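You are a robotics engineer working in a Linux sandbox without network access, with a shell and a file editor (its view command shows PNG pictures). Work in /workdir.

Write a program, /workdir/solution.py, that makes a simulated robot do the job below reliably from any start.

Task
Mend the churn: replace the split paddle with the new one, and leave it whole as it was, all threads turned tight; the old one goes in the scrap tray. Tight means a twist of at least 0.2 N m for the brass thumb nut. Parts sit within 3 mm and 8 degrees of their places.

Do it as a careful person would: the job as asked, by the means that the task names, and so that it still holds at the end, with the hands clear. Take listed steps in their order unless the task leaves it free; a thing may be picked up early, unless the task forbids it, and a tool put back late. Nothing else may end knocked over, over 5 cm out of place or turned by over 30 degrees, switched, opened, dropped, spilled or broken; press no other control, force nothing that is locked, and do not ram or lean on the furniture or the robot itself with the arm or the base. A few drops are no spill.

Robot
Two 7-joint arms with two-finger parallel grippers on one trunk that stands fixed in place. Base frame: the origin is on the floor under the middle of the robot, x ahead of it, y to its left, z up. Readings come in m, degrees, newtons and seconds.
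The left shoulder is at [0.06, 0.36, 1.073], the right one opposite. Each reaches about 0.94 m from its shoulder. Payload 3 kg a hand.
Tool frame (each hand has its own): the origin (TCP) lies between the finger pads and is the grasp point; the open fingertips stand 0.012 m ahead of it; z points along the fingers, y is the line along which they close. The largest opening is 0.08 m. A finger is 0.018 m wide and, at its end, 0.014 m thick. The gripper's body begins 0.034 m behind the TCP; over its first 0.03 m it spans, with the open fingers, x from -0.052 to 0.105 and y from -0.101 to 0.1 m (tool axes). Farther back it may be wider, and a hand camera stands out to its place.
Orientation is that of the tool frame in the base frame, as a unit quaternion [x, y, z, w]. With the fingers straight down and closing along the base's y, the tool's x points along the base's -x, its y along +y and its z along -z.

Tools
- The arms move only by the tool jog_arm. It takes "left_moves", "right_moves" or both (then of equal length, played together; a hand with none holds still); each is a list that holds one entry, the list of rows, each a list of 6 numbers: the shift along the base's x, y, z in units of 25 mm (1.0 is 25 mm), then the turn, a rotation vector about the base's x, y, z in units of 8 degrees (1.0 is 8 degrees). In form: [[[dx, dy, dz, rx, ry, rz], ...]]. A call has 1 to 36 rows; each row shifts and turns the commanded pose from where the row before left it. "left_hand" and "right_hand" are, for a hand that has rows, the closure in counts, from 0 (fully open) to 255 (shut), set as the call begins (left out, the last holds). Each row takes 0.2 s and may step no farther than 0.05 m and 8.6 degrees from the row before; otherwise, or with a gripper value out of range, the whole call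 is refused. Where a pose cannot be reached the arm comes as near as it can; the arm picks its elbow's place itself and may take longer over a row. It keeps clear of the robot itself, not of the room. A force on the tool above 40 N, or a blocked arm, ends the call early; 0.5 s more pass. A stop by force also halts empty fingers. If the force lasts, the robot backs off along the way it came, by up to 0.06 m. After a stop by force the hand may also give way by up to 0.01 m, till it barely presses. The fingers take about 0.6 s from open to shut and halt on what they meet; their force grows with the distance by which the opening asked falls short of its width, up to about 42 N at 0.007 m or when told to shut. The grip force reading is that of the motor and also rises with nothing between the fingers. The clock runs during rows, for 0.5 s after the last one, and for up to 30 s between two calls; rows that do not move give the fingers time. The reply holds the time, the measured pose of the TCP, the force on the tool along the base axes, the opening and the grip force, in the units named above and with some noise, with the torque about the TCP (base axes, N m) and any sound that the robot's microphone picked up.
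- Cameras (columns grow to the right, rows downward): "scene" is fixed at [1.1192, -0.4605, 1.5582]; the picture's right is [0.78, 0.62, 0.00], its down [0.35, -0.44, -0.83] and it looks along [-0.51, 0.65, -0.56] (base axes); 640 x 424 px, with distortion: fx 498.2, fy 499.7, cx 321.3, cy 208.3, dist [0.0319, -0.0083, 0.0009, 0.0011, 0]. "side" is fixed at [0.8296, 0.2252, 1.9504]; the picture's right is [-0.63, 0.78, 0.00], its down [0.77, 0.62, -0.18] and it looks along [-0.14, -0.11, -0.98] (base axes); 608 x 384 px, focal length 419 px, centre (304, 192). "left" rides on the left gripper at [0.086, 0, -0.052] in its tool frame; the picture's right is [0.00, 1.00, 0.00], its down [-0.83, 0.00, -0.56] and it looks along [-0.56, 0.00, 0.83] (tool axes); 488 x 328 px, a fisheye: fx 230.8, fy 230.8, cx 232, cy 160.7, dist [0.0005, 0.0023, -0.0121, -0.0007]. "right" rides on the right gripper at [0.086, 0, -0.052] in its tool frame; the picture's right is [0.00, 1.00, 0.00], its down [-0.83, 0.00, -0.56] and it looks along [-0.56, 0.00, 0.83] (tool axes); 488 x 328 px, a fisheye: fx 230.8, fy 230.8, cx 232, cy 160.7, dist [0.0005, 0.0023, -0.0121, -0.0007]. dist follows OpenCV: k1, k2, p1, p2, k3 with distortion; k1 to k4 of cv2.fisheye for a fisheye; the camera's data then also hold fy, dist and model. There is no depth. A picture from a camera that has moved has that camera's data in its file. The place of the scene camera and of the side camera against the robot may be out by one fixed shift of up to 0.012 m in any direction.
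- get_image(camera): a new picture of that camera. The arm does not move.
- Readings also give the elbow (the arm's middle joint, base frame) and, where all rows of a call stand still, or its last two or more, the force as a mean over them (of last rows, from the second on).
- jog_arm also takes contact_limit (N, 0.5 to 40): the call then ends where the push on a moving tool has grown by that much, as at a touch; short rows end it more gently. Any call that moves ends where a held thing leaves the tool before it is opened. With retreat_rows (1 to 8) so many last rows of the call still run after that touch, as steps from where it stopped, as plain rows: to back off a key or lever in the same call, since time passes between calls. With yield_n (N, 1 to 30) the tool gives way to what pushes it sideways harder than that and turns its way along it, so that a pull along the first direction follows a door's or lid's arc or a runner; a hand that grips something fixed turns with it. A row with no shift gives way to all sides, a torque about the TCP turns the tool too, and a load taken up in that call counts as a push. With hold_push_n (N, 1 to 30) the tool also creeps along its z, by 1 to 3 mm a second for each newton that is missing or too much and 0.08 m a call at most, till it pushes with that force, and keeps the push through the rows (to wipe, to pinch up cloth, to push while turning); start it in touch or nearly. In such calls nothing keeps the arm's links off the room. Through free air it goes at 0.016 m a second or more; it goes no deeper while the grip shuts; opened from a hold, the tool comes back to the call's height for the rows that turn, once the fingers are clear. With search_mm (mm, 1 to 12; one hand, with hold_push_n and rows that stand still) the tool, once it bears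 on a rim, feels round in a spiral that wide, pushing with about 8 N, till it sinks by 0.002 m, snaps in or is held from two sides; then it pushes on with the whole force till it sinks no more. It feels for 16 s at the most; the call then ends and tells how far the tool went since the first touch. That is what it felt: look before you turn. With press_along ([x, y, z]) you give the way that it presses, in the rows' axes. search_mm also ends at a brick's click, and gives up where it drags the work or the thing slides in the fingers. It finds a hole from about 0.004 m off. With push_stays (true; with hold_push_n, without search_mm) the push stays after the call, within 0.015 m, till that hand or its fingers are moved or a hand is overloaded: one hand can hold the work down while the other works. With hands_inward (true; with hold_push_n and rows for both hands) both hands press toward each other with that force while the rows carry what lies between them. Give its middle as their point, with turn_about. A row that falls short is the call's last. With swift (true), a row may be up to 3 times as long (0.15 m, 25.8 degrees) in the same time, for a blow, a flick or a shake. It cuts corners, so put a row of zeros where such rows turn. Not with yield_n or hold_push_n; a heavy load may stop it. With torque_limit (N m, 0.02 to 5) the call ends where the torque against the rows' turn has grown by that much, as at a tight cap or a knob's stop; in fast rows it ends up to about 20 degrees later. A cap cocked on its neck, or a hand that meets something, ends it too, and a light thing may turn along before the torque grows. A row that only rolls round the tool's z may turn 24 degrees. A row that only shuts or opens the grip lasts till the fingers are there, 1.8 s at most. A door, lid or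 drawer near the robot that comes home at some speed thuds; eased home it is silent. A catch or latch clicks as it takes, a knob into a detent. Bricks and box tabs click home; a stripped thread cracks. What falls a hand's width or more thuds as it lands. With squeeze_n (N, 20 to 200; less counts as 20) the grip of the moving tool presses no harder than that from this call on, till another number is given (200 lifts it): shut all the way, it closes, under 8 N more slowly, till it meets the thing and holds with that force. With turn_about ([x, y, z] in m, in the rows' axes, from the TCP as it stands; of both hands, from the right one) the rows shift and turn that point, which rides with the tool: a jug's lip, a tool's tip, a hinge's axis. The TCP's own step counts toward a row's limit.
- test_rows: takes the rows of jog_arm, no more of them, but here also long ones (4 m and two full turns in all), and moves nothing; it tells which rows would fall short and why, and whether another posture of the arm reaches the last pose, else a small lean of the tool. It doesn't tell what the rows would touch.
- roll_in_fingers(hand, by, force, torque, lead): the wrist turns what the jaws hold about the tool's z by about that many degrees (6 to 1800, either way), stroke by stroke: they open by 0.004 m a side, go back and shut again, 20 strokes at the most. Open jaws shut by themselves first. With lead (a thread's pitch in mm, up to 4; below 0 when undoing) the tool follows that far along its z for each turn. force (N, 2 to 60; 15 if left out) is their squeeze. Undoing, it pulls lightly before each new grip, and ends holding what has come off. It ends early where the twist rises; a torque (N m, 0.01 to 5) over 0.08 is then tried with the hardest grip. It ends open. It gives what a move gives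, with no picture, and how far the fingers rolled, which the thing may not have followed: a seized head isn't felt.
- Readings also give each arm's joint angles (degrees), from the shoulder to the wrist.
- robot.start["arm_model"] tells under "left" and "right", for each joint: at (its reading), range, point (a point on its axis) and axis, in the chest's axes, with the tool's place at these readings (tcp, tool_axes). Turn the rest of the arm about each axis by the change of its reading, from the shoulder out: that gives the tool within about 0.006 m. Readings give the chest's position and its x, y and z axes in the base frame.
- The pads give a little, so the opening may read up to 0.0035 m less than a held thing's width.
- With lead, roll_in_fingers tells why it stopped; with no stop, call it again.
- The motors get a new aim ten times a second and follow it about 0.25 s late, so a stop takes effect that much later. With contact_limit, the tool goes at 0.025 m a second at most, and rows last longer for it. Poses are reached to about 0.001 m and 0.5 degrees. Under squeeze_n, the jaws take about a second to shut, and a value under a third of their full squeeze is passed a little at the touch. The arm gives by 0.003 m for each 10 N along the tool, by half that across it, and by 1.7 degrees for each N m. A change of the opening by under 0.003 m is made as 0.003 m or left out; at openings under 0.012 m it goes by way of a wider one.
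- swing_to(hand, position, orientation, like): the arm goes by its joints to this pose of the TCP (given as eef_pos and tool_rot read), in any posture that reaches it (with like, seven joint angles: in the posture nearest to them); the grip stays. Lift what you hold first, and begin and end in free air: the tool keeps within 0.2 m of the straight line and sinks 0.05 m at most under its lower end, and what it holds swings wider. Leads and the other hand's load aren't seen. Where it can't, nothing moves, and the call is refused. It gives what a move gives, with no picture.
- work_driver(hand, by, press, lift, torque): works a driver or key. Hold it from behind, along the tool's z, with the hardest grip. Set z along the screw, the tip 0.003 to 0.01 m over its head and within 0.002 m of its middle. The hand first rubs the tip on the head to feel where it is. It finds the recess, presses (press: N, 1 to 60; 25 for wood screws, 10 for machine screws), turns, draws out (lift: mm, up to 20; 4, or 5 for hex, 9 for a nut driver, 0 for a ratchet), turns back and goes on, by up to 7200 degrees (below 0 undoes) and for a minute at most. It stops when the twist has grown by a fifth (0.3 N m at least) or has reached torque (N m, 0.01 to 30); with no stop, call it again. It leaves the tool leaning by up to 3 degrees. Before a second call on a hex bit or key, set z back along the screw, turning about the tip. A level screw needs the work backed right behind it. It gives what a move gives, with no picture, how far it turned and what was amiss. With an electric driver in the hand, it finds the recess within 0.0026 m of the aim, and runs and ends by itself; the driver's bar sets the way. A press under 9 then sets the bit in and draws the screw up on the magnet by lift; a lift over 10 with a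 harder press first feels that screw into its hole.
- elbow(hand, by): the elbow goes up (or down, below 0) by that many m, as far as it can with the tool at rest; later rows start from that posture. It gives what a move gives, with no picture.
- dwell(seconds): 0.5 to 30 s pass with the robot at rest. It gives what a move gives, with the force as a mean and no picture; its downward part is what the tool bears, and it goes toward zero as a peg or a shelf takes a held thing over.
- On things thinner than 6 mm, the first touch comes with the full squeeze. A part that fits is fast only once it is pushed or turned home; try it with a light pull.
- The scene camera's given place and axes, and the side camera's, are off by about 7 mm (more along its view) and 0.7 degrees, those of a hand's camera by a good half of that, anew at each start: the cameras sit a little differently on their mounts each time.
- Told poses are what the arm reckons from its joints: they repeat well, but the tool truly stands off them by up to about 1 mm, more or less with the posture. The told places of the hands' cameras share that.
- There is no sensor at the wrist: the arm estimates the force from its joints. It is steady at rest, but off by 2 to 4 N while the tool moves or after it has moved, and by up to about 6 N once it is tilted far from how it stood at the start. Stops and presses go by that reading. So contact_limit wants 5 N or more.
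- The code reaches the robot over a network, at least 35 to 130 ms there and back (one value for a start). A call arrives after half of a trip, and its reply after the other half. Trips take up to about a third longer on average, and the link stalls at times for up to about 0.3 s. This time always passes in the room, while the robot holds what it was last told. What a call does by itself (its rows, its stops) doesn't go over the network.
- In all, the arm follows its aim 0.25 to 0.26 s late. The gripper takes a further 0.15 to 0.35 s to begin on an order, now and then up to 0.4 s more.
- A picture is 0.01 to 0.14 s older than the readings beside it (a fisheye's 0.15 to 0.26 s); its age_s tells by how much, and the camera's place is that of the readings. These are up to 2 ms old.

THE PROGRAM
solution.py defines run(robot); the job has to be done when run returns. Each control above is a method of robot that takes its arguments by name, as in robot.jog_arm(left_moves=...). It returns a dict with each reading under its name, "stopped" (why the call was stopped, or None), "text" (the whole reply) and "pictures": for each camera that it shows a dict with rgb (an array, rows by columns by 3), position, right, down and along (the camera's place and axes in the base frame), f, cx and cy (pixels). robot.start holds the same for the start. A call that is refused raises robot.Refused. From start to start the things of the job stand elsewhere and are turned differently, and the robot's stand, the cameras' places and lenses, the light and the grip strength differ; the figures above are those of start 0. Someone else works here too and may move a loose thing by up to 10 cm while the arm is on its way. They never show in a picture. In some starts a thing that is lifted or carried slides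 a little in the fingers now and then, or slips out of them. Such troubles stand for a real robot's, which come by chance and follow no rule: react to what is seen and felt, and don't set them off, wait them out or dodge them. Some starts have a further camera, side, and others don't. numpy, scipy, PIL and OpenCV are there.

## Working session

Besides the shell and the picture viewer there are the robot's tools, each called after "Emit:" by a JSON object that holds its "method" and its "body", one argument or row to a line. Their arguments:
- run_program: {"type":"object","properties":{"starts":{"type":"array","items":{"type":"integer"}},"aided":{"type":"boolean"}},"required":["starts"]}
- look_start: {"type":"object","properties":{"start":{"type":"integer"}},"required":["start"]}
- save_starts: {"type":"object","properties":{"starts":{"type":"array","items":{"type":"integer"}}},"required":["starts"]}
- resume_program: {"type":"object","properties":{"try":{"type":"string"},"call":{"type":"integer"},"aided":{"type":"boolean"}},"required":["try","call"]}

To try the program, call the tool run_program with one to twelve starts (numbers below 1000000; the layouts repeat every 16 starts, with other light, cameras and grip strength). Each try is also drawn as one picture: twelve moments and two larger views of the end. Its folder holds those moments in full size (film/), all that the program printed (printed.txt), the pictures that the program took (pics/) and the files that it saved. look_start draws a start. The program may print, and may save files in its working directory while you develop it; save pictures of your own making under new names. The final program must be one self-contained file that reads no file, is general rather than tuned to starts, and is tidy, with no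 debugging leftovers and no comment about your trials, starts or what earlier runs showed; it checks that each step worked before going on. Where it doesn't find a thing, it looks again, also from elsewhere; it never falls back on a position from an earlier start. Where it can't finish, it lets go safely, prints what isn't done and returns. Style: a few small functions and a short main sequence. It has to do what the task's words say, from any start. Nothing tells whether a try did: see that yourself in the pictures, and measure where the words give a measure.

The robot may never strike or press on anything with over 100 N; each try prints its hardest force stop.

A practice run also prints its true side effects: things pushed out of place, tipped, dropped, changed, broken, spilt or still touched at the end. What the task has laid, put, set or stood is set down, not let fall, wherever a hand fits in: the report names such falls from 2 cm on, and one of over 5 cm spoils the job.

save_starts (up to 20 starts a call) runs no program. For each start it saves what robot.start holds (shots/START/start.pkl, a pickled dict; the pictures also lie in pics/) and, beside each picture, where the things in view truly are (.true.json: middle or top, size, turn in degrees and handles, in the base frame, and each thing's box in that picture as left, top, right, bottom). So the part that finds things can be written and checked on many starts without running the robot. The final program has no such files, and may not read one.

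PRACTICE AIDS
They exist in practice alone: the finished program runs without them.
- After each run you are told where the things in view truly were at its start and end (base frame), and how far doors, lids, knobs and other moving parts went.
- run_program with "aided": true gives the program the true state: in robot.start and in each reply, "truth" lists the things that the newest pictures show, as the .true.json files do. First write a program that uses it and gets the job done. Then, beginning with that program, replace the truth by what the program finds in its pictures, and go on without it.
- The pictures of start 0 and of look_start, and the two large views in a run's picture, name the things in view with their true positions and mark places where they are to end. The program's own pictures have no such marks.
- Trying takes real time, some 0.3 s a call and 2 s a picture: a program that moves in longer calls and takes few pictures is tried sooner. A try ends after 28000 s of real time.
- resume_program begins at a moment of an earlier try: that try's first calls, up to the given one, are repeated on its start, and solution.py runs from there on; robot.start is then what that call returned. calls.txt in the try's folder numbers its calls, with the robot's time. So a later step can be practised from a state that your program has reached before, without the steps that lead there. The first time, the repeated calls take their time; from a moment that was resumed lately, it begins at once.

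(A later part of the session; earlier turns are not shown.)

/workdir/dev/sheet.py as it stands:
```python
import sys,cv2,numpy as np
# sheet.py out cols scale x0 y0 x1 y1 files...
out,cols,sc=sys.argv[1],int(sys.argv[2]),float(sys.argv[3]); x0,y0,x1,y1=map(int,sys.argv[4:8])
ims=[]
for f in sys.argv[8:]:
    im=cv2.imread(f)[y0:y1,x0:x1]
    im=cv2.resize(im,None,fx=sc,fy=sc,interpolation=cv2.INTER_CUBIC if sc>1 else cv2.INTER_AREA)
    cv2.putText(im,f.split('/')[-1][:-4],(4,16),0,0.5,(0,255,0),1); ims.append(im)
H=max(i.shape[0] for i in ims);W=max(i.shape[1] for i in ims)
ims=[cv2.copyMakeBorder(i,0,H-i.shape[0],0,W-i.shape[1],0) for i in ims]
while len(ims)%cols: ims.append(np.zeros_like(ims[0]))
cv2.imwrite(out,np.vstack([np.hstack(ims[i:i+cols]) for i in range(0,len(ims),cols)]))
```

```bash
cd /workdir; head -28 runs/005_start0/printed.txt | cut -c1-150; ls runs/005_start0/film runs/005_start0/pics/*.png
```

```text
a t 255.1 [0.7296 0.0505 1.1007] rv [-0.34 -0.11  0.34] F [ 0.2 -0.4 -0.6] T [-0.15  0.11 -0.15] w 0.0268 gf 25.7 stop None
a t 256.8 [0.6996 0.1901 1.099 ] rv [0.   0.23 0.  ] F [ 0.6 -0.4 -0.9] T [0.07 0.09 0.01] w 0.0268 gf 25.1 stop None
a t 258.6 [0.7006 0.1891 0.9211] rv [ 0.46 -0.23 -0.46] F [-0.4  0.8  0.4] T [-0.16 -0.13 -0.19] w 0.0268 gf 25.0 stop None
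zero t 259.6 [0.7005 0.1892 0.9209] rv [ 0.46 -0.11 -0.46] F [-0.4  0.8 -0.3] T [-0.15 -0.17 -0.17] w 0.0268 gf 25.5 stop None
zero t 260.6 [0.7005 0.1891 0.9209] rv [ 0.46 -0.11 -0.46] F [-0.3  0.8 -0.3] T [-0.17 -0.17 -0.18] w 0.0268 gf 25.5 stop None
zero t 261.6 [0.7005 0.1892 0.9209] rv [ 0.46 -0.11 -0.46] F [-0.3  0.7 -0.3] T [-0.15 -0.17 -0.16] w 0.0268 gf 25.7 stop None
+.5x t 262.5 [0.7005 0.1892 0.9209] rv [ 0.46 -0.11 -0.46] F [-0.3  0.8 -0.3] T [-0.16 -0.17 -0.19] w 0.0268 gf 24.8 stop None
+.5x t 263.3 [0.7017 0.1898 0.9205] rv [ 0.46 -0.11 -0.46] F [-0.4  0.6 -0.4] T [-0.17 -0.2  -0.19] w 0.0268 gf 25.4 stop None
+.5x t 264.1 [0.7016 0.1897 0.9206] rv [ 0.46 -0.11 -0.46] F [-0.5  0.6 -0.4] T [-0.18 -0.2  -0.17] w 0.0268 gf 24.8 stop None
+.5x t 264.9 [0.7024 0.1898 0.9205] rv [ 0.46 -0.11 -0.46] F [ 0.   0.7 -0.6] T [-0.15 -0.17 -0.12] w 0.0268 gf 24.9 stop None
-.5x t 265.8 [0.7024 0.1897 0.9204] rv [ 0.46 -0.11 -0.46] F [ 0.   0.7 -0.7] T [-0.15 -0.17 -0.11] w 0.0268 gf 25.8 stop None
-.5x t 266.6 [0.7024 0.1897 0.9204] rv [ 0.46 -0.11 -0.46] F [ 0.   0.7 -0.6] T [-0.15 -0.16 -0.09] w 0.0268 gf 25.3 stop None
-.5x t 267.4 [0.7009 0.1899 0.9205] rv [ 0.46 -0.11 -0.46] F [ 0.4  0.6 -0.6] T [-0.15 -0.13 -0.09] w 0.0268 gf 24.8 stop None
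-.5x t 268.2 [0.7009 0.1899 0.9209] rv [ 0.46 -0.11 -0.46] F [ 0.6  0.6 -0.6] T [-0.13 -0.11 -0.08] w 0.0268 gf 25.6 stop None
+.5y t 269.1 [0.7009 0.1899 0.9208] rv [ 0.46 -0.11 -0.46] F [ 0.6  0.5 -0.5] T [-0.14 -0.12 -0.07] w 0.0268 gf 24.7 stop None
+.5y t 269.9 [0.7002 0.1906 0.9207] rv [ 0.46 -0.11 -0.46] F [ 0.4  0.6 -0.4] T [-0.13 -0.15 -0.07] w 0.0268 gf 25.1 stop None
+.5y t 270.7 [0.7002 0.1905 0.9207] rv [ 0.46 -0.11 -0.46] F [ 0.4  0.5 -0.5] T [-0.12 -0.13 -0.08] w 0.0268 gf 25.1 stop None
+.5y t 271.5 [0.7012 0.1914 0.9205] rv [ 0.46 -0.11 -0.46] F [ 0.   0.  -0.3] T [-0.09 -0.18 -0.04] w 0.0268 gf 25.6 stop None
-.5y t 272.4 [0.7012 0.1913 0.9205] rv [ 0.46 -0.11 -0.46] F [ 0.   0.  -0.3] T [-0.1  -0.17 -0.06] w 0.0268 gf 25.2 stop None
-.5y t 273.2 [0.7001 0.1907 0.9212] rv [ 0.46 -0.11 -0.46] F [ 0.   0.5 -0.3] T [-0.14 -0.15 -0.05] w 0.0268 gf 25.3 stop None
-.5y t 274.0 [0.7011 0.1898 0.9208] rv [ 0.46 -0.11 -0.46] F [ 0.1  0.2 -0.1] T [-0.12 -0.1  -0.05] w 0.0268 gf 25.0 stop None
-.5y t 274.9 [0.7011 0.1899 0.9208] rv [ 0.46 -0.11 -0.46] F [ 0.1  0.1 -0.1] T [-0.08 -0.12 -0.06] w 0.0268 gf 24.9 stop None
fine t 275.9 [0.7028 0.1855 0.9039] rv [-4.93 -2.29 -1.03] F [-7.9 -0.5 30.4] T [-2.77 -0.69 -0.47] w 0.0268 gf 24.9 stop None
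fine t 276.8 [0.7043 0.1881 0.9041] rv [-5.39 -2.06 -1.26] F [-0.4  2.   1. ] T [-0.18 -0.1  -0.08] w 0.0268 gf 25.4 stop stopped in row 1 (left hand)
fine t 277.6 [0.7035 0.1854 0.9049] rv [-4.24 -2.52 -0.8 ] F [-5.9 -0.2 31.1] T [-2.7  -0.6  -0.71] w 0.0268 gf 25.3 stop None
fine t 278.5 [0.7044 0.1856 0.9048] rv [-4.36 -2.64 -1.38] F [-5.3  3.8  5.3] T [-0.74 -0.26 -0.34] w 0.0268 gf 26.1 stop stopped in row 1 (left hand)
touch t 280.4 [0.7039 0.1857 0.9048] rv [-4.47 -2.29 -1.15] F [-1.2  0.9  1.7] T [-0.39 -0.14 -0.31] w 0.0268 gf 25.2 stop stopped in row 6 (left hand
left joints allow a turn about the tool's z of: [250.0, -130.0]
runs/005_start0/pics/047_left.png
runs/005_start0/pics/077_left.png
runs/005_start0/pics/080_left.png
runs/005_start0/pics/081_left.png
runs/005_start0/pics/086_left.png
runs/005_start0/pics/088_left.png
runs/005_start0/pics/097_left.png
runs/005_start0/pics/098_left.png
runs/005_start0/pics/100_left.png

runs/005_start0/film:
00_226s.png
01_245s.png
02_245s.png
03_259s.png
04_259s.png
05_272s.png
06_272s.png
07_288s.png
08_288s.png
09_304s.png
10_304s.png
11_306s.png
```

View /workdir/runs/005_start0/film.png

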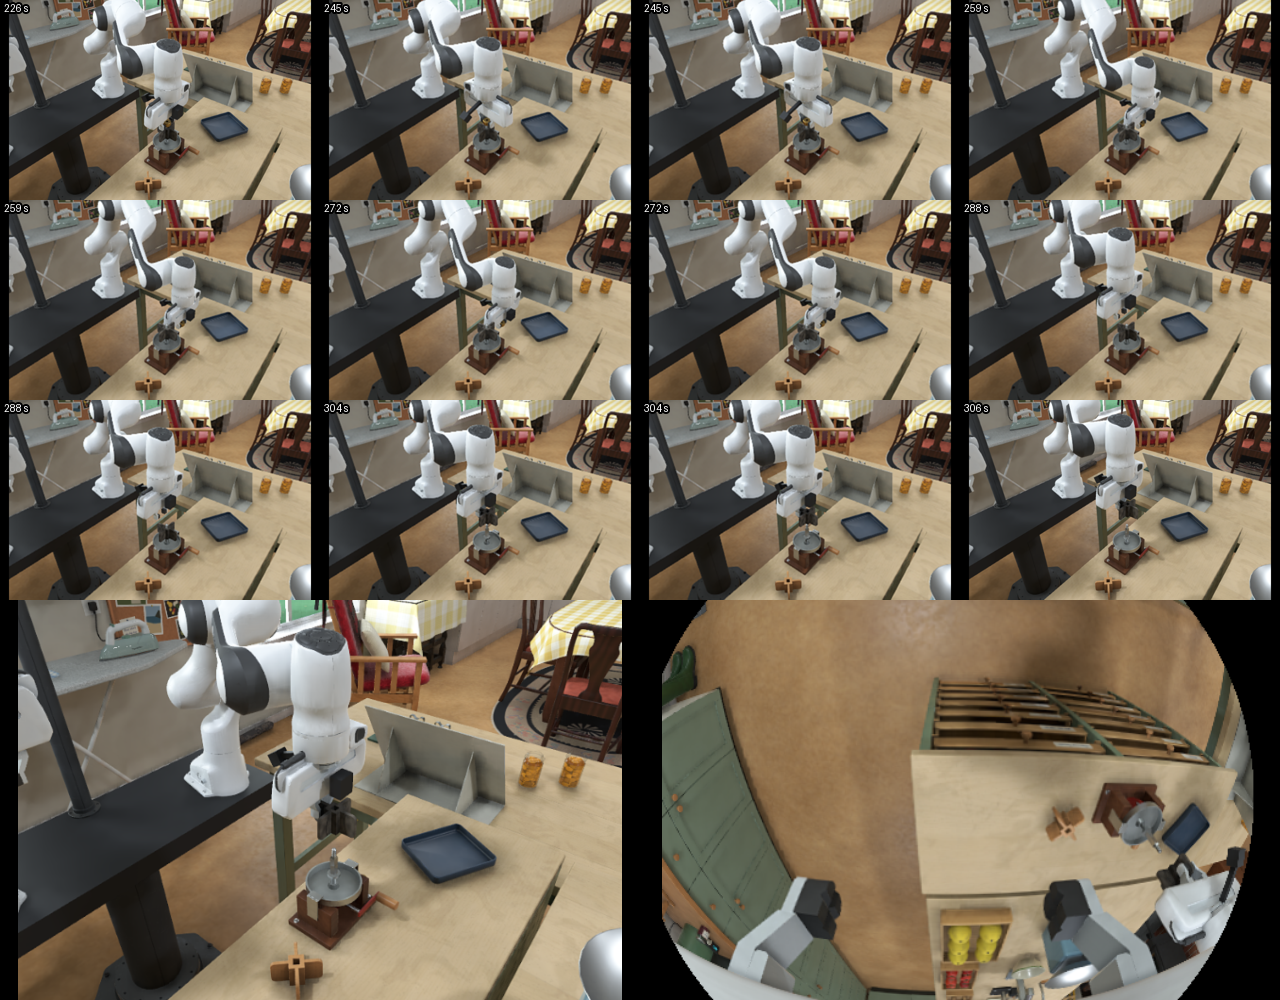

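```bash
cd /workdir; python3 dev/sheet.py view/a.png 3 1.25 0 0 488 328 runs/005_start0/pics/{077,080,086,088,097,100}_left.png; python3 - <<'E'
import cv2,numpy as np
a=cv2.imread('runs/005_start0/film/11_306s.png'); print(a.shape)
b=cv2.resize(a[170:370,260:460],None,fx=3,fy=3,interpolation=cv2.INTER_CUBIC)
c=cv2.resize(cv2.imread('runs/005_start0/pics/100_left.png')[80:280,130:330],None,fx=3,fy=3,interpolation=cv2.INTER_CUBIC)
d=cv2.resize(cv2.imread('runs/005_start0/pics/097_left.png')[80:280,130:330],None,fx=3,fy=3,interpolation=cv2.INTER_CUBIC)
t=cv2.imread('view/a.png')
cv2.imwrite('view/a.png',np.vstack([t[:,:1800],np.hstack([b,c,d])]))
E
```

```text
(400, 640, 3)
```

View /workdir/view/a.png

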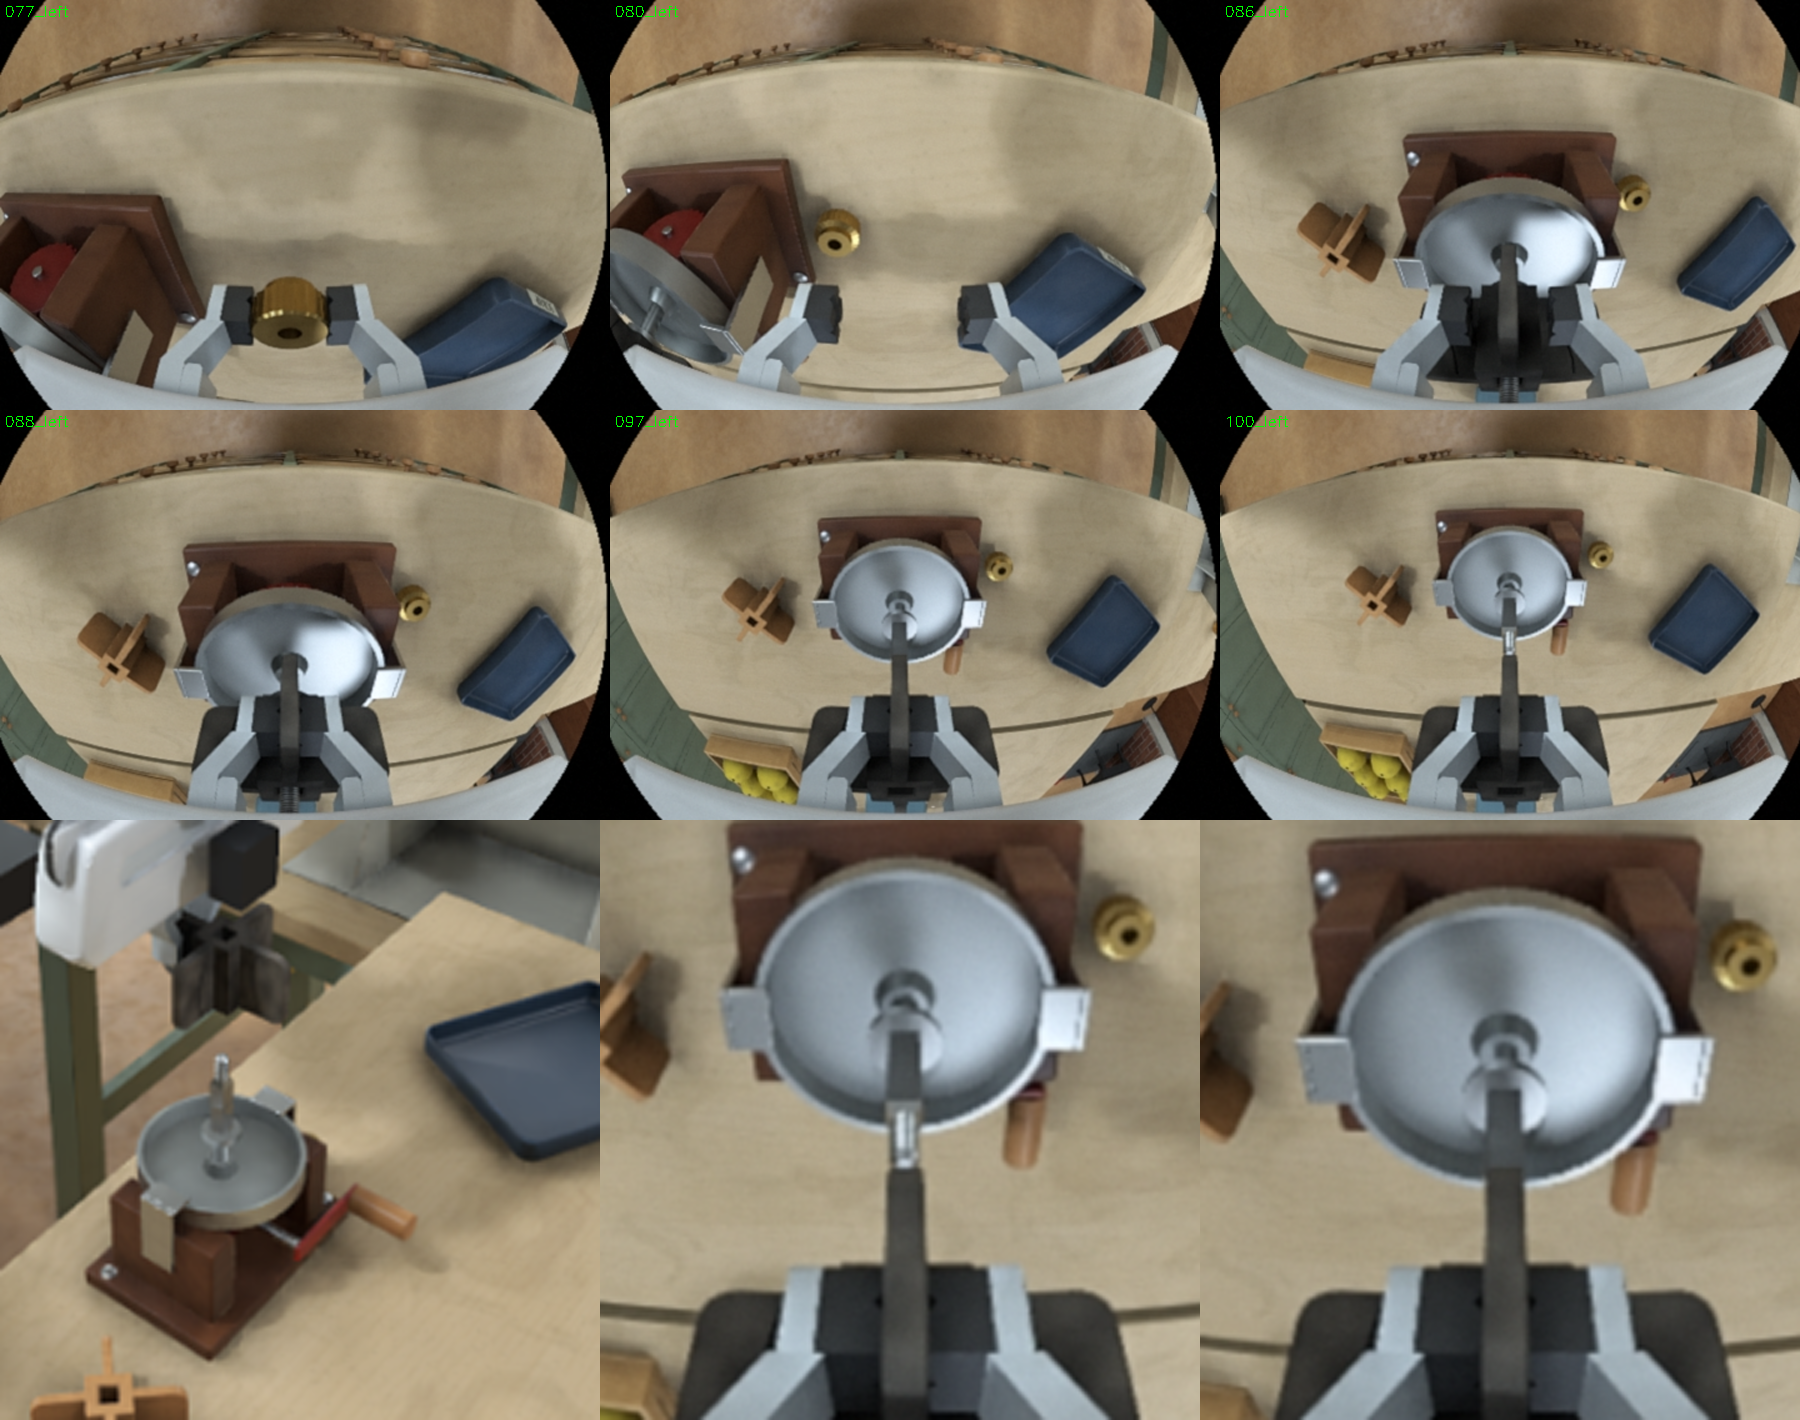

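```bash
cd /workdir; tail -2 runs/005_start0/calls.txt; cat > dev/base.py <<'E'
import numpy as np, cv2, pickle, json
from scipy.spatial.transform import Rotation as Rot
np.set_printoptions(precision=4, suppress=True, linewidth=160)
def down(yaw=0.0, lean=0.0):
    """tool down; camera side toward -x at yaw 0; lean>0 points the fingers away from the camera side"""
    return Rot.from_euler('z', yaw, degrees=True)*Rot.from_euler('y', 180-lean, degrees=True)
class Arm:
    def __init__(s, robot, side):
        s.r, s.side = robot, side
        s.take(robot.start); s.sync()
    def sync(s): s.cp,s.cR=s.p.copy(),s.R
    def take(s, rep):
        s.rep=rep
        s.p=np.array(rep[s.side+'_eef_pos']); s.R=Rot.from_quat(rep[s.side+'_tool_rot'])
        s.f=np.array(rep[s.side+'_force']); s.t=np.array(rep[s.side+'_ft_torque']); s.w=rep[s.side+'_gripper_width']
        s.q=rep[s.side+'_joint angles']
        return rep
    def show(s, tag=''):
        print(tag, 't',s.rep['time'], s.p, 'rv',(s.R*down().inv()).as_rotvec(degrees=True).round(1), 'F',s.f,'T',s.t,'w',s.w,'gf',s.rep[s.side+'_gripper_force'],'stop',(s.rep['stopped'] or '')[:70])
    def jog(s, rows, hand=None, **kw):
        a={s.side+'_moves':[np.asarray(rows,float).tolist()]}
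        if hand is not None: a[s.side+'_hand']=int(hand)
        for r in np.asarray(rows,float):
            s.cp=s.cp+r[:3]*0.025; s.cR=Rot.from_rotvec(r[3:]*8,degrees=True)*s.cR
        rep=s.take(s.r.jog_arm(**a, **kw))
        if rep['stopped'] or np.linalg.norm(s.cp-s.p)>0.006 or 'hold_push_n' in kw: s.sync()
        return rep
    def go(s, p=None, R=None, step=0.03, hand=None, rest=0, **kw):
        p=s.cp if p is None else np.array(p); R=s.cR if R is None else R
        d=p-s.cp; rv=(R*s.cR.inv()).as_rotvec(degrees=True)
        n=int(max(1,np.ceil(np.linalg.norm(d)/step),np.ceil(np.linalg.norm(rv)/8)))
        rows=[np.r_[d/n/0.025, rv/n/8]]*n+[np.zeros(6)]*rest
        for i in range(0,len(rows),36):
            rep=s.jog(rows[i:i+36],hand,**kw)
            if rep['stopped']: break
        return rep
    def fine(s,p,R,n=3):
        p=np.array(p)
        s.go(p+s.bias(),R,rest=1)
        for i in range(n):
            e=p-s.p; r=R*s.R.inv()
            if np.linalg.norm(e)<0.0004 and r.magnitude()<0.006: break
            s.go(s.cp+0.7*e,Rot.from_rotvec(0.7*r.as_rotvec())*s.cR,rest=1)
    def bias(s):
        b=s.cp-s.p
        return b*0
    def pic(s,name=None,cam=None):
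        rep=s.r.get_image(camera=cam or s.side)
        p=rep['pictures'][cam or s.side]; s.take(rep)
        if name: pickle.dump(dict(pic=p,p=s.p,q=s.R.as_quat(),w=s.w,truth=rep.get('truth')),open(name+'.pkl','wb'))
        return p
def truth(rep,name):
    for x in rep['truth']:
        if x['name']==name: return x
def extra(rep):
    print('   |',' | '.join(l for l in rep['text'].split('\n') if not l.startswith(('right_','chest','left_','time','left joints','right joints'))))
def tr(robot,*names,cam='left'):
    rep=robot.get_image(camera=cam)
    for n in names:
        t=truth(rep,n); print('   ',n,t and (t['centre'],t['yaw'],t['tilt']))
E
cat > dev/e5.py <<'E'
def run(robot):
    L=Arm(robot,'left'); Rr=Arm(robot,'right')
    g=np.array([0.7011,0.0499,0.996]); R0=Rot.from_rotvec([0,0.23,-0.23],degrees=True)*down()
    def attempt(dx,dy,yaw=0,tilt=0,search=False):
        Q=Rot.from_euler('zy',[yaw,tilt],degrees=True)
        b=np.array([0.73,0.05,0.964])
        p=b+Q.apply(g-b)+[dx/1e3,dy/1e3,0]
        L.fine(p+[0,0,0.060],Q*R0); e=(L.p-p)[:2]*1e3
        L.go(L.cp+[0,0,-0.064],step=0.003,contact_limit=8)
        print('off',dx,dy,yaw,tilt,'err',e.round(1),'reached h %.1f'%((L.p[2]-p[2])*1e3),'end',((L.p-p)[:2]*1e3).round(1),'F',L.f,'T',L.t)
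        if search and L.p[2]-p[2]>0.004:
            rep=L.jog([[0]*6]*2,hold_push_n=8,search_mm=4); L.show('search'); extra(rep)
        L.go(L.p+[0,0,p[2]+0.062-L.p[2]],step=0.01)
    for a in [(0,0),(1,0),(-1,0),(0,1),(0,-1),(2,0),(0,2),(-2,0),(0,0,3),(0,0,6),(0,0,0,2),(3,0)]:
        attempt(*a)
    tr(robot,'split paddle',cam='scene')
    attempt(2.5,1.5,search=True)
    tr(robot,'split paddle',cam='scene')
    attempt(0,0)
E
cat dev/base.py dev/e5.py > solution.py
```

```text
83 305.3 s jog_arm
84 305.4 s get_image
```

Emit:
{"method": "resume_program", "body": {
  "try": "005_start0",
  "call": 84,
  "aided": true
}}

```text
start 0: the program ran to its end; ended at 451 s after 84 calls; force stops 2, the hardest at 56 N; side effects: dasher split is still touched; picture: runs/006_start0/film.png
truly, at the start (base frame, m): new paddle middle [0.77, -0.102, 0.882], turned -137.0 degrees; brass thumb nut middle [0.73, 0.05, 1.017], turned -90.0 degrees; split paddle middle [0.73, 0.05, 0.986], turned -90.0 degrees; scrap tray top [0.826, 0.339, 0.864], turned -118.0 degrees
truly, at the end (base frame, m): 
truly, parts that move: ripening tomato tray slides from 0 (shut) to 270 (open) mm: 0 at the start, 0 to 0 on the way, 0 at the end; keeper tray slides from 0 (shut) to 270 (open) mm: 0.1 at the start, 0.1 to 0.1 on the way, 0.1 at the end; pippin tray slides from 0 (shut) to 270 (open) mm: 0 at the start, 0 to 0 on the way, 0 at the end; pearmain tray slides from 0 (shut) to 270 (open) mm: 0 at the start, 0 to 0 on the way, 0 at the end
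off 0 0 0 0 err [ 0.2 -0.3] reached h -0.1 end [-0.2 -0.1] F [-2.4  0.3  4.7] T [-0.13 -0.06 -0.02]
off 1 0 0 0 err [-0.4  0.2] reached h 0.3 end [-0.8  0.1] F [-4.3 -0.3  0.8] T [-0.16 -0.14 -0.1 ]
off -1 0 0 0 err [-0.5 -0.3] reached h -0.2 end [0.5 0.2] F [ 3.2 -1.5  6. ] T [0.1  0.03 0.04]
off 0 1 0 0 err [0.2 0.6] reached h -0.2 end [-0.4 -0.4] F [ 0.  -1.1  0.7] T [-0.05 -0.07 -0.03]
off 0 -1 0 0 err [ 1.1 -0.3] reached h 0.1 end [0.3 0.7] F [-0.1  0.7  1. ] T [0.06 0.15 0.02]
off 2 0 0 0 err [-0.4 -0.7] reached h 53.2 end [-0.5 -1. ] F [0.3 0.7 1. ] T [-0.13  0.23  0.01]
off 0 2 0 0 err [-0.2  0.2] reached h -0.3 end [-0.4 -1.5] F [ 0.  -1.5  5.6] T [-0.05  0.1   0.  ]
off -2 0 0 0 err [-0.4 -0.1] reached h -0.5 end [1.5 0.2] F [2.6 1.1 2. ] T [-0.08  0.08 -0.02]
off 0 0 3 0 err [-0.1 -0.6] reached h -0.3 end [-0.1  0.1] F [-2.4  1.7  5. ] T [-0.02 -0.06  0.12]
off 0 0 6 0 err [ 0.1 -0.1] reached h 34.5 end [-0.7 -0.1] F [0.2 0.  0.5] T [-0.1   0.11  0.02]
off 0 0 0 2 err [0.1 0. ] reached h 5.9 end [-0.7  0.2] F [-0.6  0.9 -0.7] T [-0.11  0.   -0.05]
off 3 0 0 0 err [0.1 0.3] reached h 55.2 end [-0.2  0.1] F [-0.5 -0.3 -1.2] T [-0.09 -0.07  0.03]
    split paddle None
off 2.5 1.5 0 0 err [0.3 0. ] reached h 54.7 end [-0.4 -0.1] F [-0.8 -0.3  0.1] T [-0.03 -0.06 -0.04]
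search t 437.8 [0.7007 0.0504 0.9957] rv [-0.2 -0.1 -0.3] F [0.  0.6 0.9] T [-0.03 -0.04 -0.04] w 0.006 gf 41.8 stop stopped in row 2 (left hand): it sank and bears again, or is held from
   | the left tool went since the first touch: [-0.0021, -0.0009, -0.0544] | stops so far: 2, the hardest at 56 N | stopped in row 2 (left hand): it sank and bears again, or is held from two sides; the commanded pose is now the measured one
    split paddle None
off 0 0 0 0 err [0.3 0.5] reached h -0.6 end [0.1 0.1] F [-1.5  0.8  5.2] T [-0.15 -0.11 -0.08]
```

```bash
cd /workdir; cat > dev/e6.py <<'E'
def run(robot):
    L=Arm(robot,'left')
    c=np.array([0.73,0.05,1.0353])
    def allow(): return L.rep.get("left joints allow a turn about the tool's z of")
    L.go(c+[0,0,0.03],down(0)); print(allow(),L.q)
    L.go(c+[0,0,0.02],down(120)); print(allow(),L.q)
    tr(robot,'brass thumb nut')
    for dx,dy in [(0,0),(1.5,0),(0,3),(0,0)]:
        p=c+[dx/1e3,dy/1e3,0.002]
        L.fine(p,down(120)); e=(L.p-p)[:2]*1e3
        L.go(L.cp+[0,0,-0.012],step=0.001,contact_limit=6); L.show(f'touch {dx} {dy} {e}')
        if (dx,dy)==(0,3):
            rep=L.jog([[0]*6]*2,hold_push_n=6,search_mm=4); L.show('search'); extra(rep)
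        L.go(L.p+[0,0,0.008],step=0.003,contact_limit=8); L.show('up')
    L.fine(c+[0,0,0.002],down(120))
    L.go(L.cp+[0,0,-0.012],step=0.001,contact_limit=6); L.show('touch')
    for i in range(4):
        rep=L.jog([[0,0,0,0,0,-1.5]]*5,hold_push_n=5); L.show('turn'); extra(rep)
        tr(robot,'brass thumb nut')
    print(allow(),L.q)
    z=L.p[2]
    L.go(L.p+[0,0,0.005],step=0.001,contact_limit=8); L.show('pull')
    L.go([L.p[0],L.p[1],z]); L.show('back')
    for i in range(12):
        L.jog([[0]*6],hand=130); L.show('open')
        z=L.cp[2]
        d=120-(L.cR*down().inv()).as_rotvec(degrees=True)[2]; n=int(np.ceil(d/23))
        L.jog([[0,0,0,0,0,d/n/8]]*n); L.fine([0.73,0.05,z],down(120),n=1); L.show('back')
        L.jog([[0]*6],hand=255,squeeze_n=30); L.show('shut')
        rep=L.jog([[0,0,-1.25*20/360/25,0,0,-2.5]]*12,torque_limit=0.15); L.show('turn'); extra(rep)
        tr(robot,'brass thumb nut')
        if rep['stopped']: break
    rep=L.jog([[0,0,0,0,0,-0.25]]*20,torque_limit=0.35,squeeze_n=200,hand=255); L.show('tight'); extra(rep)
    tr(robot,'brass thumb nut')
    L.jog([[0]*6],hand=100); L.show('open')
    L.go(L.p+[0,0,0.05])
    tr(robot,'brass thumb nut')
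E
cat dev/base.py dev/e6.py > solution.py
```

```text
(no output)
```

Emit:
{"method": "resume_program", "body": {
  "try": "004_start0",
  "call": 35,
  "aided": true
}}

```text
start 0: the program ran to its end; ended at 328 s after 52 calls; force stops 0; side effects: none; picture: runs/007_start0/film.png
truly, at the start (base frame, m): new paddle middle [0.77, -0.102, 0.882], turned -137.0 degrees; brass thumb nut middle [0.73, 0.05, 1.017], turned -90.0 degrees; split paddle middle [0.73, 0.05, 0.986], turned -90.0 degrees; scrap tray top [0.826, 0.339, 0.864], turned -118.0 degrees
truly, at the end (base frame, m): new paddle middle [0.77, -0.102, 0.882], turned -137.0 degrees; brass thumb nut middle [0.73, 0.05, 1.023], turned 143.0 degrees; split paddle middle [0.73, 0.05, 0.986], turned -90.0 degrees; scrap tray top [0.826, 0.339, 0.864], turned -118.0 degrees; scrap tray middle [0.826, 0.339, 0.871], turned -118.0 degrees; keeper tray middle [0.835, 0.27, 0.723], slid to 0.0001 (shut 0.0, open 0.27); ripening tomato tray middle [0.835, -0.17, 0.723], slid to 0.0 (shut 0.0, open 0.27)
truly, parts that move: ripening tomato tray slides from 0 (shut) to 270 (open) mm: 0 at the start, 0 to 0 on the way, 0 at the end; keeper tray slides from 0 (shut) to 270 (open) mm: 0.1 at the start, 0.1 to 0.1 on the way, 0.1 at the end

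up t 293.5 [0.7296 0.0498 1.029 ] rv [ -0.    0.1 120.1] F [-1.1  0.   1. ] T [-0.1  -0.01  0.02] w 0.0269 gf 25.2 stop stopped in row 3 (left hand): the force on the tool changed by as much
touch t 299.9 [0.7296 0.05   1.0291] rv [ -0.    0.1 120.1] F [ 0.9 -0.3  0.5] T [-0.04  0.04 -0.03] w 0.0268 gf 25.2 stop stopped in row 13 (left hand): the force on the tool changed by as muc
turn t 301.5 [0.7301 0.05   1.029 ] rv [-0.   0.1 59.6] F [-0.6  0.3  4.9] T [-0.1  -0.03  0.01] w 0.0268 gf 25.4 stop 
   | 
    brass thumb nut ([0.73, 0.05, 1.024], 135.0, 0)
turn t 303.2 [0.7303 0.0495 1.029 ] rv [ 0.   0.  -0.3] F [ 3.8 -1.6  4.3] T [-0.06  0.2   0.1 ] w 0.0268 gf 24.8 stop 
   | 
    brass thumb nut ([0.73, 0.05, 1.024], 75.0, 0)
turn t 305.1 [0.7301 0.0491 1.0289] rv [  0.   -0.1 -60.3] F [ 0.9 -3.3  5.8] T [-0.18  0.1   0.03] w 0.0268 gf 25.0 stop 
   | 
    brass thumb nut ([0.73, 0.05, 1.024], 15.0, 0)
turn t 306.8 [0.7296 0.0489 1.0287] rv [   0.    -0.1 -120.1] F [-0.6 -2.6  4.7] T [-0.08  0.02 -0.02] w 0.0268 gf 25.5 stop 
   | 
    brass thumb nut ([0.73, 0.05, 1.024], -45.0, 0)
[100.0, -240.0] [62.7, 58.9, -69.7, 66.5, 53.7, 86.2, -117.0]
pull t 308.6 [0.7296 0.0489 1.0287] rv [  -0.1    0.  -120.3] F [ 0.5 -2.9 -4.4] T [-0.02 -0.09 -0.04] w 0.0268 gf 25.2 stop 
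back t 309.4 [0.7296 0.0489 1.0287] rv [   0.    -0.1 -120.3] F [-0.3 -3.   4.3] T [ 0.    0.04 -0.02] w 0.0268 gf 25.3 stop 
open t 311.1 [0.7296 0.0489 1.0286] rv [   0.    -0.1 -120.4] F [-0.6  0.5  0.3] T [-0.04 -0.04 -0.04] w 0.0388 gf 0.0 stop 
back t 316.1 [0.7301 0.0501 1.028 ] rv [ -0.1  -0.4 120.3] F [0.1 1.1 0.2] T [-0.18  0.17 -0.05] w 0.0388 gf 0.0 stop 
shut t 318.2 [0.7295 0.05   1.0279] rv [ -0.6   0.  120.1] F [-2.4 -0.4  0.6] T [-0.14  0.2  -0.07] w 0.0268 gf 25.4 stop 
turn t 320.8 [0.7305 0.0493 1.0278] rv [ -0.2   0.2 -11.8] F [ 0.2 -0.8  0.5] T [0.01 0.22 0.09] w 0.0268 gf 24.9 stop stopped in row 8 (left hand): the torque grew by the amount asked; the
   | stopped in row 8 (left hand): the torque grew by the amount asked; the commanded pose is now the measured one
    brass thumb nut ([0.73, 0.05, 1.023], -177.0, 0)
tight t 325.6 [0.7302 0.0488 1.0277] rv [ -0.1   0.2 -51.8] F [-1.3 -0.2  0.8] T [-0.11 -0.13 -0.06] w 0.0266 gf 41.1 stop 
   | 
    brass thumb nut ([0.73, 0.05, 1.023], 143.0, 0)
open t 326.9 [0.7304 0.0492 1.0278] rv [ -0.1   0.2 -51.8] F [-0.9  0.4  0.6] T [-0.09 -0.14 -0.05] w 0.0487 gf 0.0 stop 
    brass thumb nut ([0.73, 0.05, 1.023], 143.0, 0)
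```

```bash
cd /workdir; cut -c1-210 runs/007_start0/printed.txt | head -75
```

```text
[250.0, -100.0] [22.7, 37.0, 3.2, 65.7, -2.0, 77.1, 25.6]
[330.0, 0.0] [62.9, 79.8, -103.5, 61.7, 86.8, 106.6, 118.7]
    brass thumb nut ([0.728, 0.048, 1.05], -165.0, 1)
touch 0 0 [ 0.1 -0.2] t 266.4 [0.7297 0.0495 1.0289] rv [  0.3   0.  119.7] F [ 0.8 -0.9  0.6] T [-0.05  0.11  0.01] w 0.0268 gf 25.7 stop stopped in row 11 (left hand): the force on the tool changed by as muc
up t 267.6 [0.7297 0.0494 1.0289] rv [  0.3   0.  119.7] F [-2.  -0.1  0.3] T [-0.06 -0.08  0.06] w 0.0268 gf 24.8 stop stopped in row 3 (left hand): the force on the tool changed by as much
touch 1.5 0 [0.3 0.6] t 274.4 [0.731  0.0501 1.0319] rv [ -0.    0.1 120.1] F [-0.7  0.2  1. ] T [-0.13 -0.02  0.05] w 0.0268 gf 25.4 stop stopped in row 10 (left hand): the force on the tool changed by as muc
up t 275.6 [0.732  0.0506 1.0396] rv [ -0.    0.1 120.1] F [ 0.  -0.4 -0.2] T [ 0.02 -0.08  0.01] w 0.0268 gf 25.1 stop 
touch 0 3 [-0.4  0.5] t 281.9 [0.7298 0.0534 1.0345] rv [ -0.    0.1 120.1] F [-0.9 -0.3  1.9] T [-0.09 -0.28 -0.04] w 0.0268 gf 25.2 stop stopped in row 7 (left hand): the force on the tool changed by as much
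search t 286.2 [0.7298 0.0499 1.029 ] rv [ -0.1   0.3 120.1] F [-0.7 -0.3  2.1] T [-0.05 -0.16  0.07] w 0.0268 gf 25.4 stop stopped in row 2 (left hand): it sank and bears again, or is held from
   | the left tool went since the first touch: [-0.0001, -0.0037, -0.0055] | stopped in row 2 (left hand): it sank and bears again, or is held from two sides; the commanded pose is now the measured one
up t 287.5 [0.7298 0.0499 1.029 ] rv [ -0.    0.1 120.1] F [-1.1 -1.1 -0.2] T [0.06 0.01 0.03] w 0.0268 gf 25.0 stop stopped in row 3 (left hand): the force on the tool changed by as much
touch 0 0 [-0.1  0. ] t 292.2 [0.7296 0.0498 1.0289] rv [ -0.    0.1 120.1] F [-0.3 -0.1  0.6] T [-0.09  0.01 -0.03] w 0.0268 gf 25.4 stop stopped in row 10 (left hand): the force on the tool changed by as muc
up t 293.5 [0.7296 0.0498 1.029 ] rv [ -0.    0.1 120.1] F [-1.1  0.   1. ] T [-0.1  -0.01  0.02] w 0.0269 gf 25.2 stop stopped in row 3 (left hand): the force on the tool changed by as much
touch t 299.9 [0.7296 0.05   1.0291] rv [ -0.    0.1 120.1] F [ 0.9 -0.3  0.5] T [-0.04  0.04 -0.03] w 0.0268 gf 25.2 stop stopped in row 13 (left hand): the force on the tool changed by as muc
turn t 301.5 [0.7301 0.05   1.029 ] rv [-0.   0.1 59.6] F [-0.6  0.3  4.9] T [-0.1  -0.03  0.01] w 0.0268 gf 25.4 stop 
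   | 
    brass thumb nut ([0.73, 0.05, 1.024], 135.0, 0)
turn t 303.2 [0.7303 0.0495 1.029 ] rv [ 0.   0.  -0.3] F [ 3.8 -1.6  4.3] T [-0.06  0.2   0.1 ] w 0.0268 gf 24.8 stop 
   | 
    brass thumb nut ([0.73, 0.05, 1.024], 75.0, 0)
turn t 305.1 [0.7301 0.0491 1.0289] rv [  0.   -0.1 -60.3] F [ 0.9 -3.3  5.8] T [-0.18  0.1   0.03] w 0.0268 gf 25.0 stop 
   | 
    brass thumb nut ([0.73, 0.05, 1.024], 15.0, 0)
turn t 306.8 [0.7296 0.0489 1.0287] rv [   0.    -0.1 -120.1] F [-0.6 -2.6  4.7] T [-0.08  0.02 -0.02] w 0.0268 gf 25.5 stop 
   | 
    brass thumb nut ([0.73, 0.05, 1.024], -45.0, 0)
[100.0, -240.0] [62.7, 58.9, -69.7, 66.5, 53.7, 86.2, -117.0]
pull t 308.6 [0.7296 0.0489 1.0287] rv [  -0.1    0.  -120.3] F [ 0.5 -2.9 -4.4] T [-0.02 -0.09 -0.04] w 0.0268 gf 25.2 stop 
back t 309.4 [0.7296 0.0489 1.0287] rv [   0.    -0.1 -120.3] F [-0.3 -3.   4.3] T [ 0.    0.04 -0.02] w 0.0268 gf 25.3 stop 
open t 311.1 [0.7296 0.0489 1.0286] rv [   0.    -0.1 -120.4] F [-0.6  0.5  0.3] T [-0.04 -0.04 -0.04] w 0.0388 gf 0.0 stop 
back t 316.1 [0.7301 0.0501 1.028 ] rv [ -0.1  -0.4 120.3] F [0.1 1.1 0.2] T [-0.18  0.17 -0.05] w 0.0388 gf 0.0 stop 
shut t 318.2 [0.7295 0.05   1.0279] rv [ -0.6   0.  120.1] F [-2.4 -0.4  0.6] T [-0.14  0.2  -0.07] w 0.0268 gf 25.4 stop 
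turn t 320.8 [0.7305 0.0493 1.0278] rv [ -0.2   0.2 -11.8] F [ 0.2 -0.8  0.5] T [0.01 0.22 0.09] w 0.0268 gf 24.9 stop stopped in row 8 (left hand): the torque grew by the amount asked; the
   | stopped in row 8 (left hand): the torque grew by the amount asked; the commanded pose is now the measured one
    brass thumb nut ([0.73, 0.05, 1.023], -177.0, 0)
tight t 325.6 [0.7302 0.0488 1.0277] rv [ -0.1   0.2 -51.8] F [-1.3 -0.2  0.8] T [-0.11 -0.13 -0.06] w 0.0266 gf 41.1 stop 
   | 
    brass thumb nut ([0.73, 0.05, 1.023], 143.0, 0)
open t 326.9 [0.7304 0.0492 1.0278] rv [ -0.1   0.2 -51.8] F [-0.9  0.4  0.6] T [-0.09 -0.14 -0.05] w 0.0487 gf 0.0 stop 
    brass thumb nut ([0.73, 0.05, 1.023], 143.0, 0)
```

```bash
cd /workdir
python3 - <<'E'
import cv2,numpy as np,pickle
ims=[]
def crop(im,x0,y0,w,h,s=7):
    o=cv2.resize(im[y0:y0+h,x0:x0+w],None,fx=s,fy=s,interpolation=cv2.INTER_CUBIC)
    o=(255*(o/255.)**0.6).astype(np.uint8)
    for x in range((x0//10+1)*10,x0+w,10): cv2.putText(o,str(x),(int((x-x0+.5)*s)-12,12),0,0.4,(0,0,255),1); cv2.line(o,(int((x-x0+.5)*s),14),(int((x-x0+.5)*s),22),(0,0,255))
    for y in range((y0//10+1)*10,y0+h,10): cv2.putText(o,str(y),(0,int((y-y0+.5)*s)+4),0,0.4,(0,0,255),1); cv2.line(o,(26,int((y-y0+.5)*s)),(34,int((y-y0+.5)*s)),(0,0,255))
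    return o
a=cv2.imread('runs/002_start0/pics/004_right.png'); b=cv2.imread('runs/005_start0/pics/080_left.png')
cv2.imwrite('view/a.png',np.vstack([np.hstack([crop(a,45,215,115,100),crop(a,300,215,115,100)]),np.hstack([crop(b,95,215,115,100),crop(b,260,215,115,100)])]))
E
```

```text
(no output)
```

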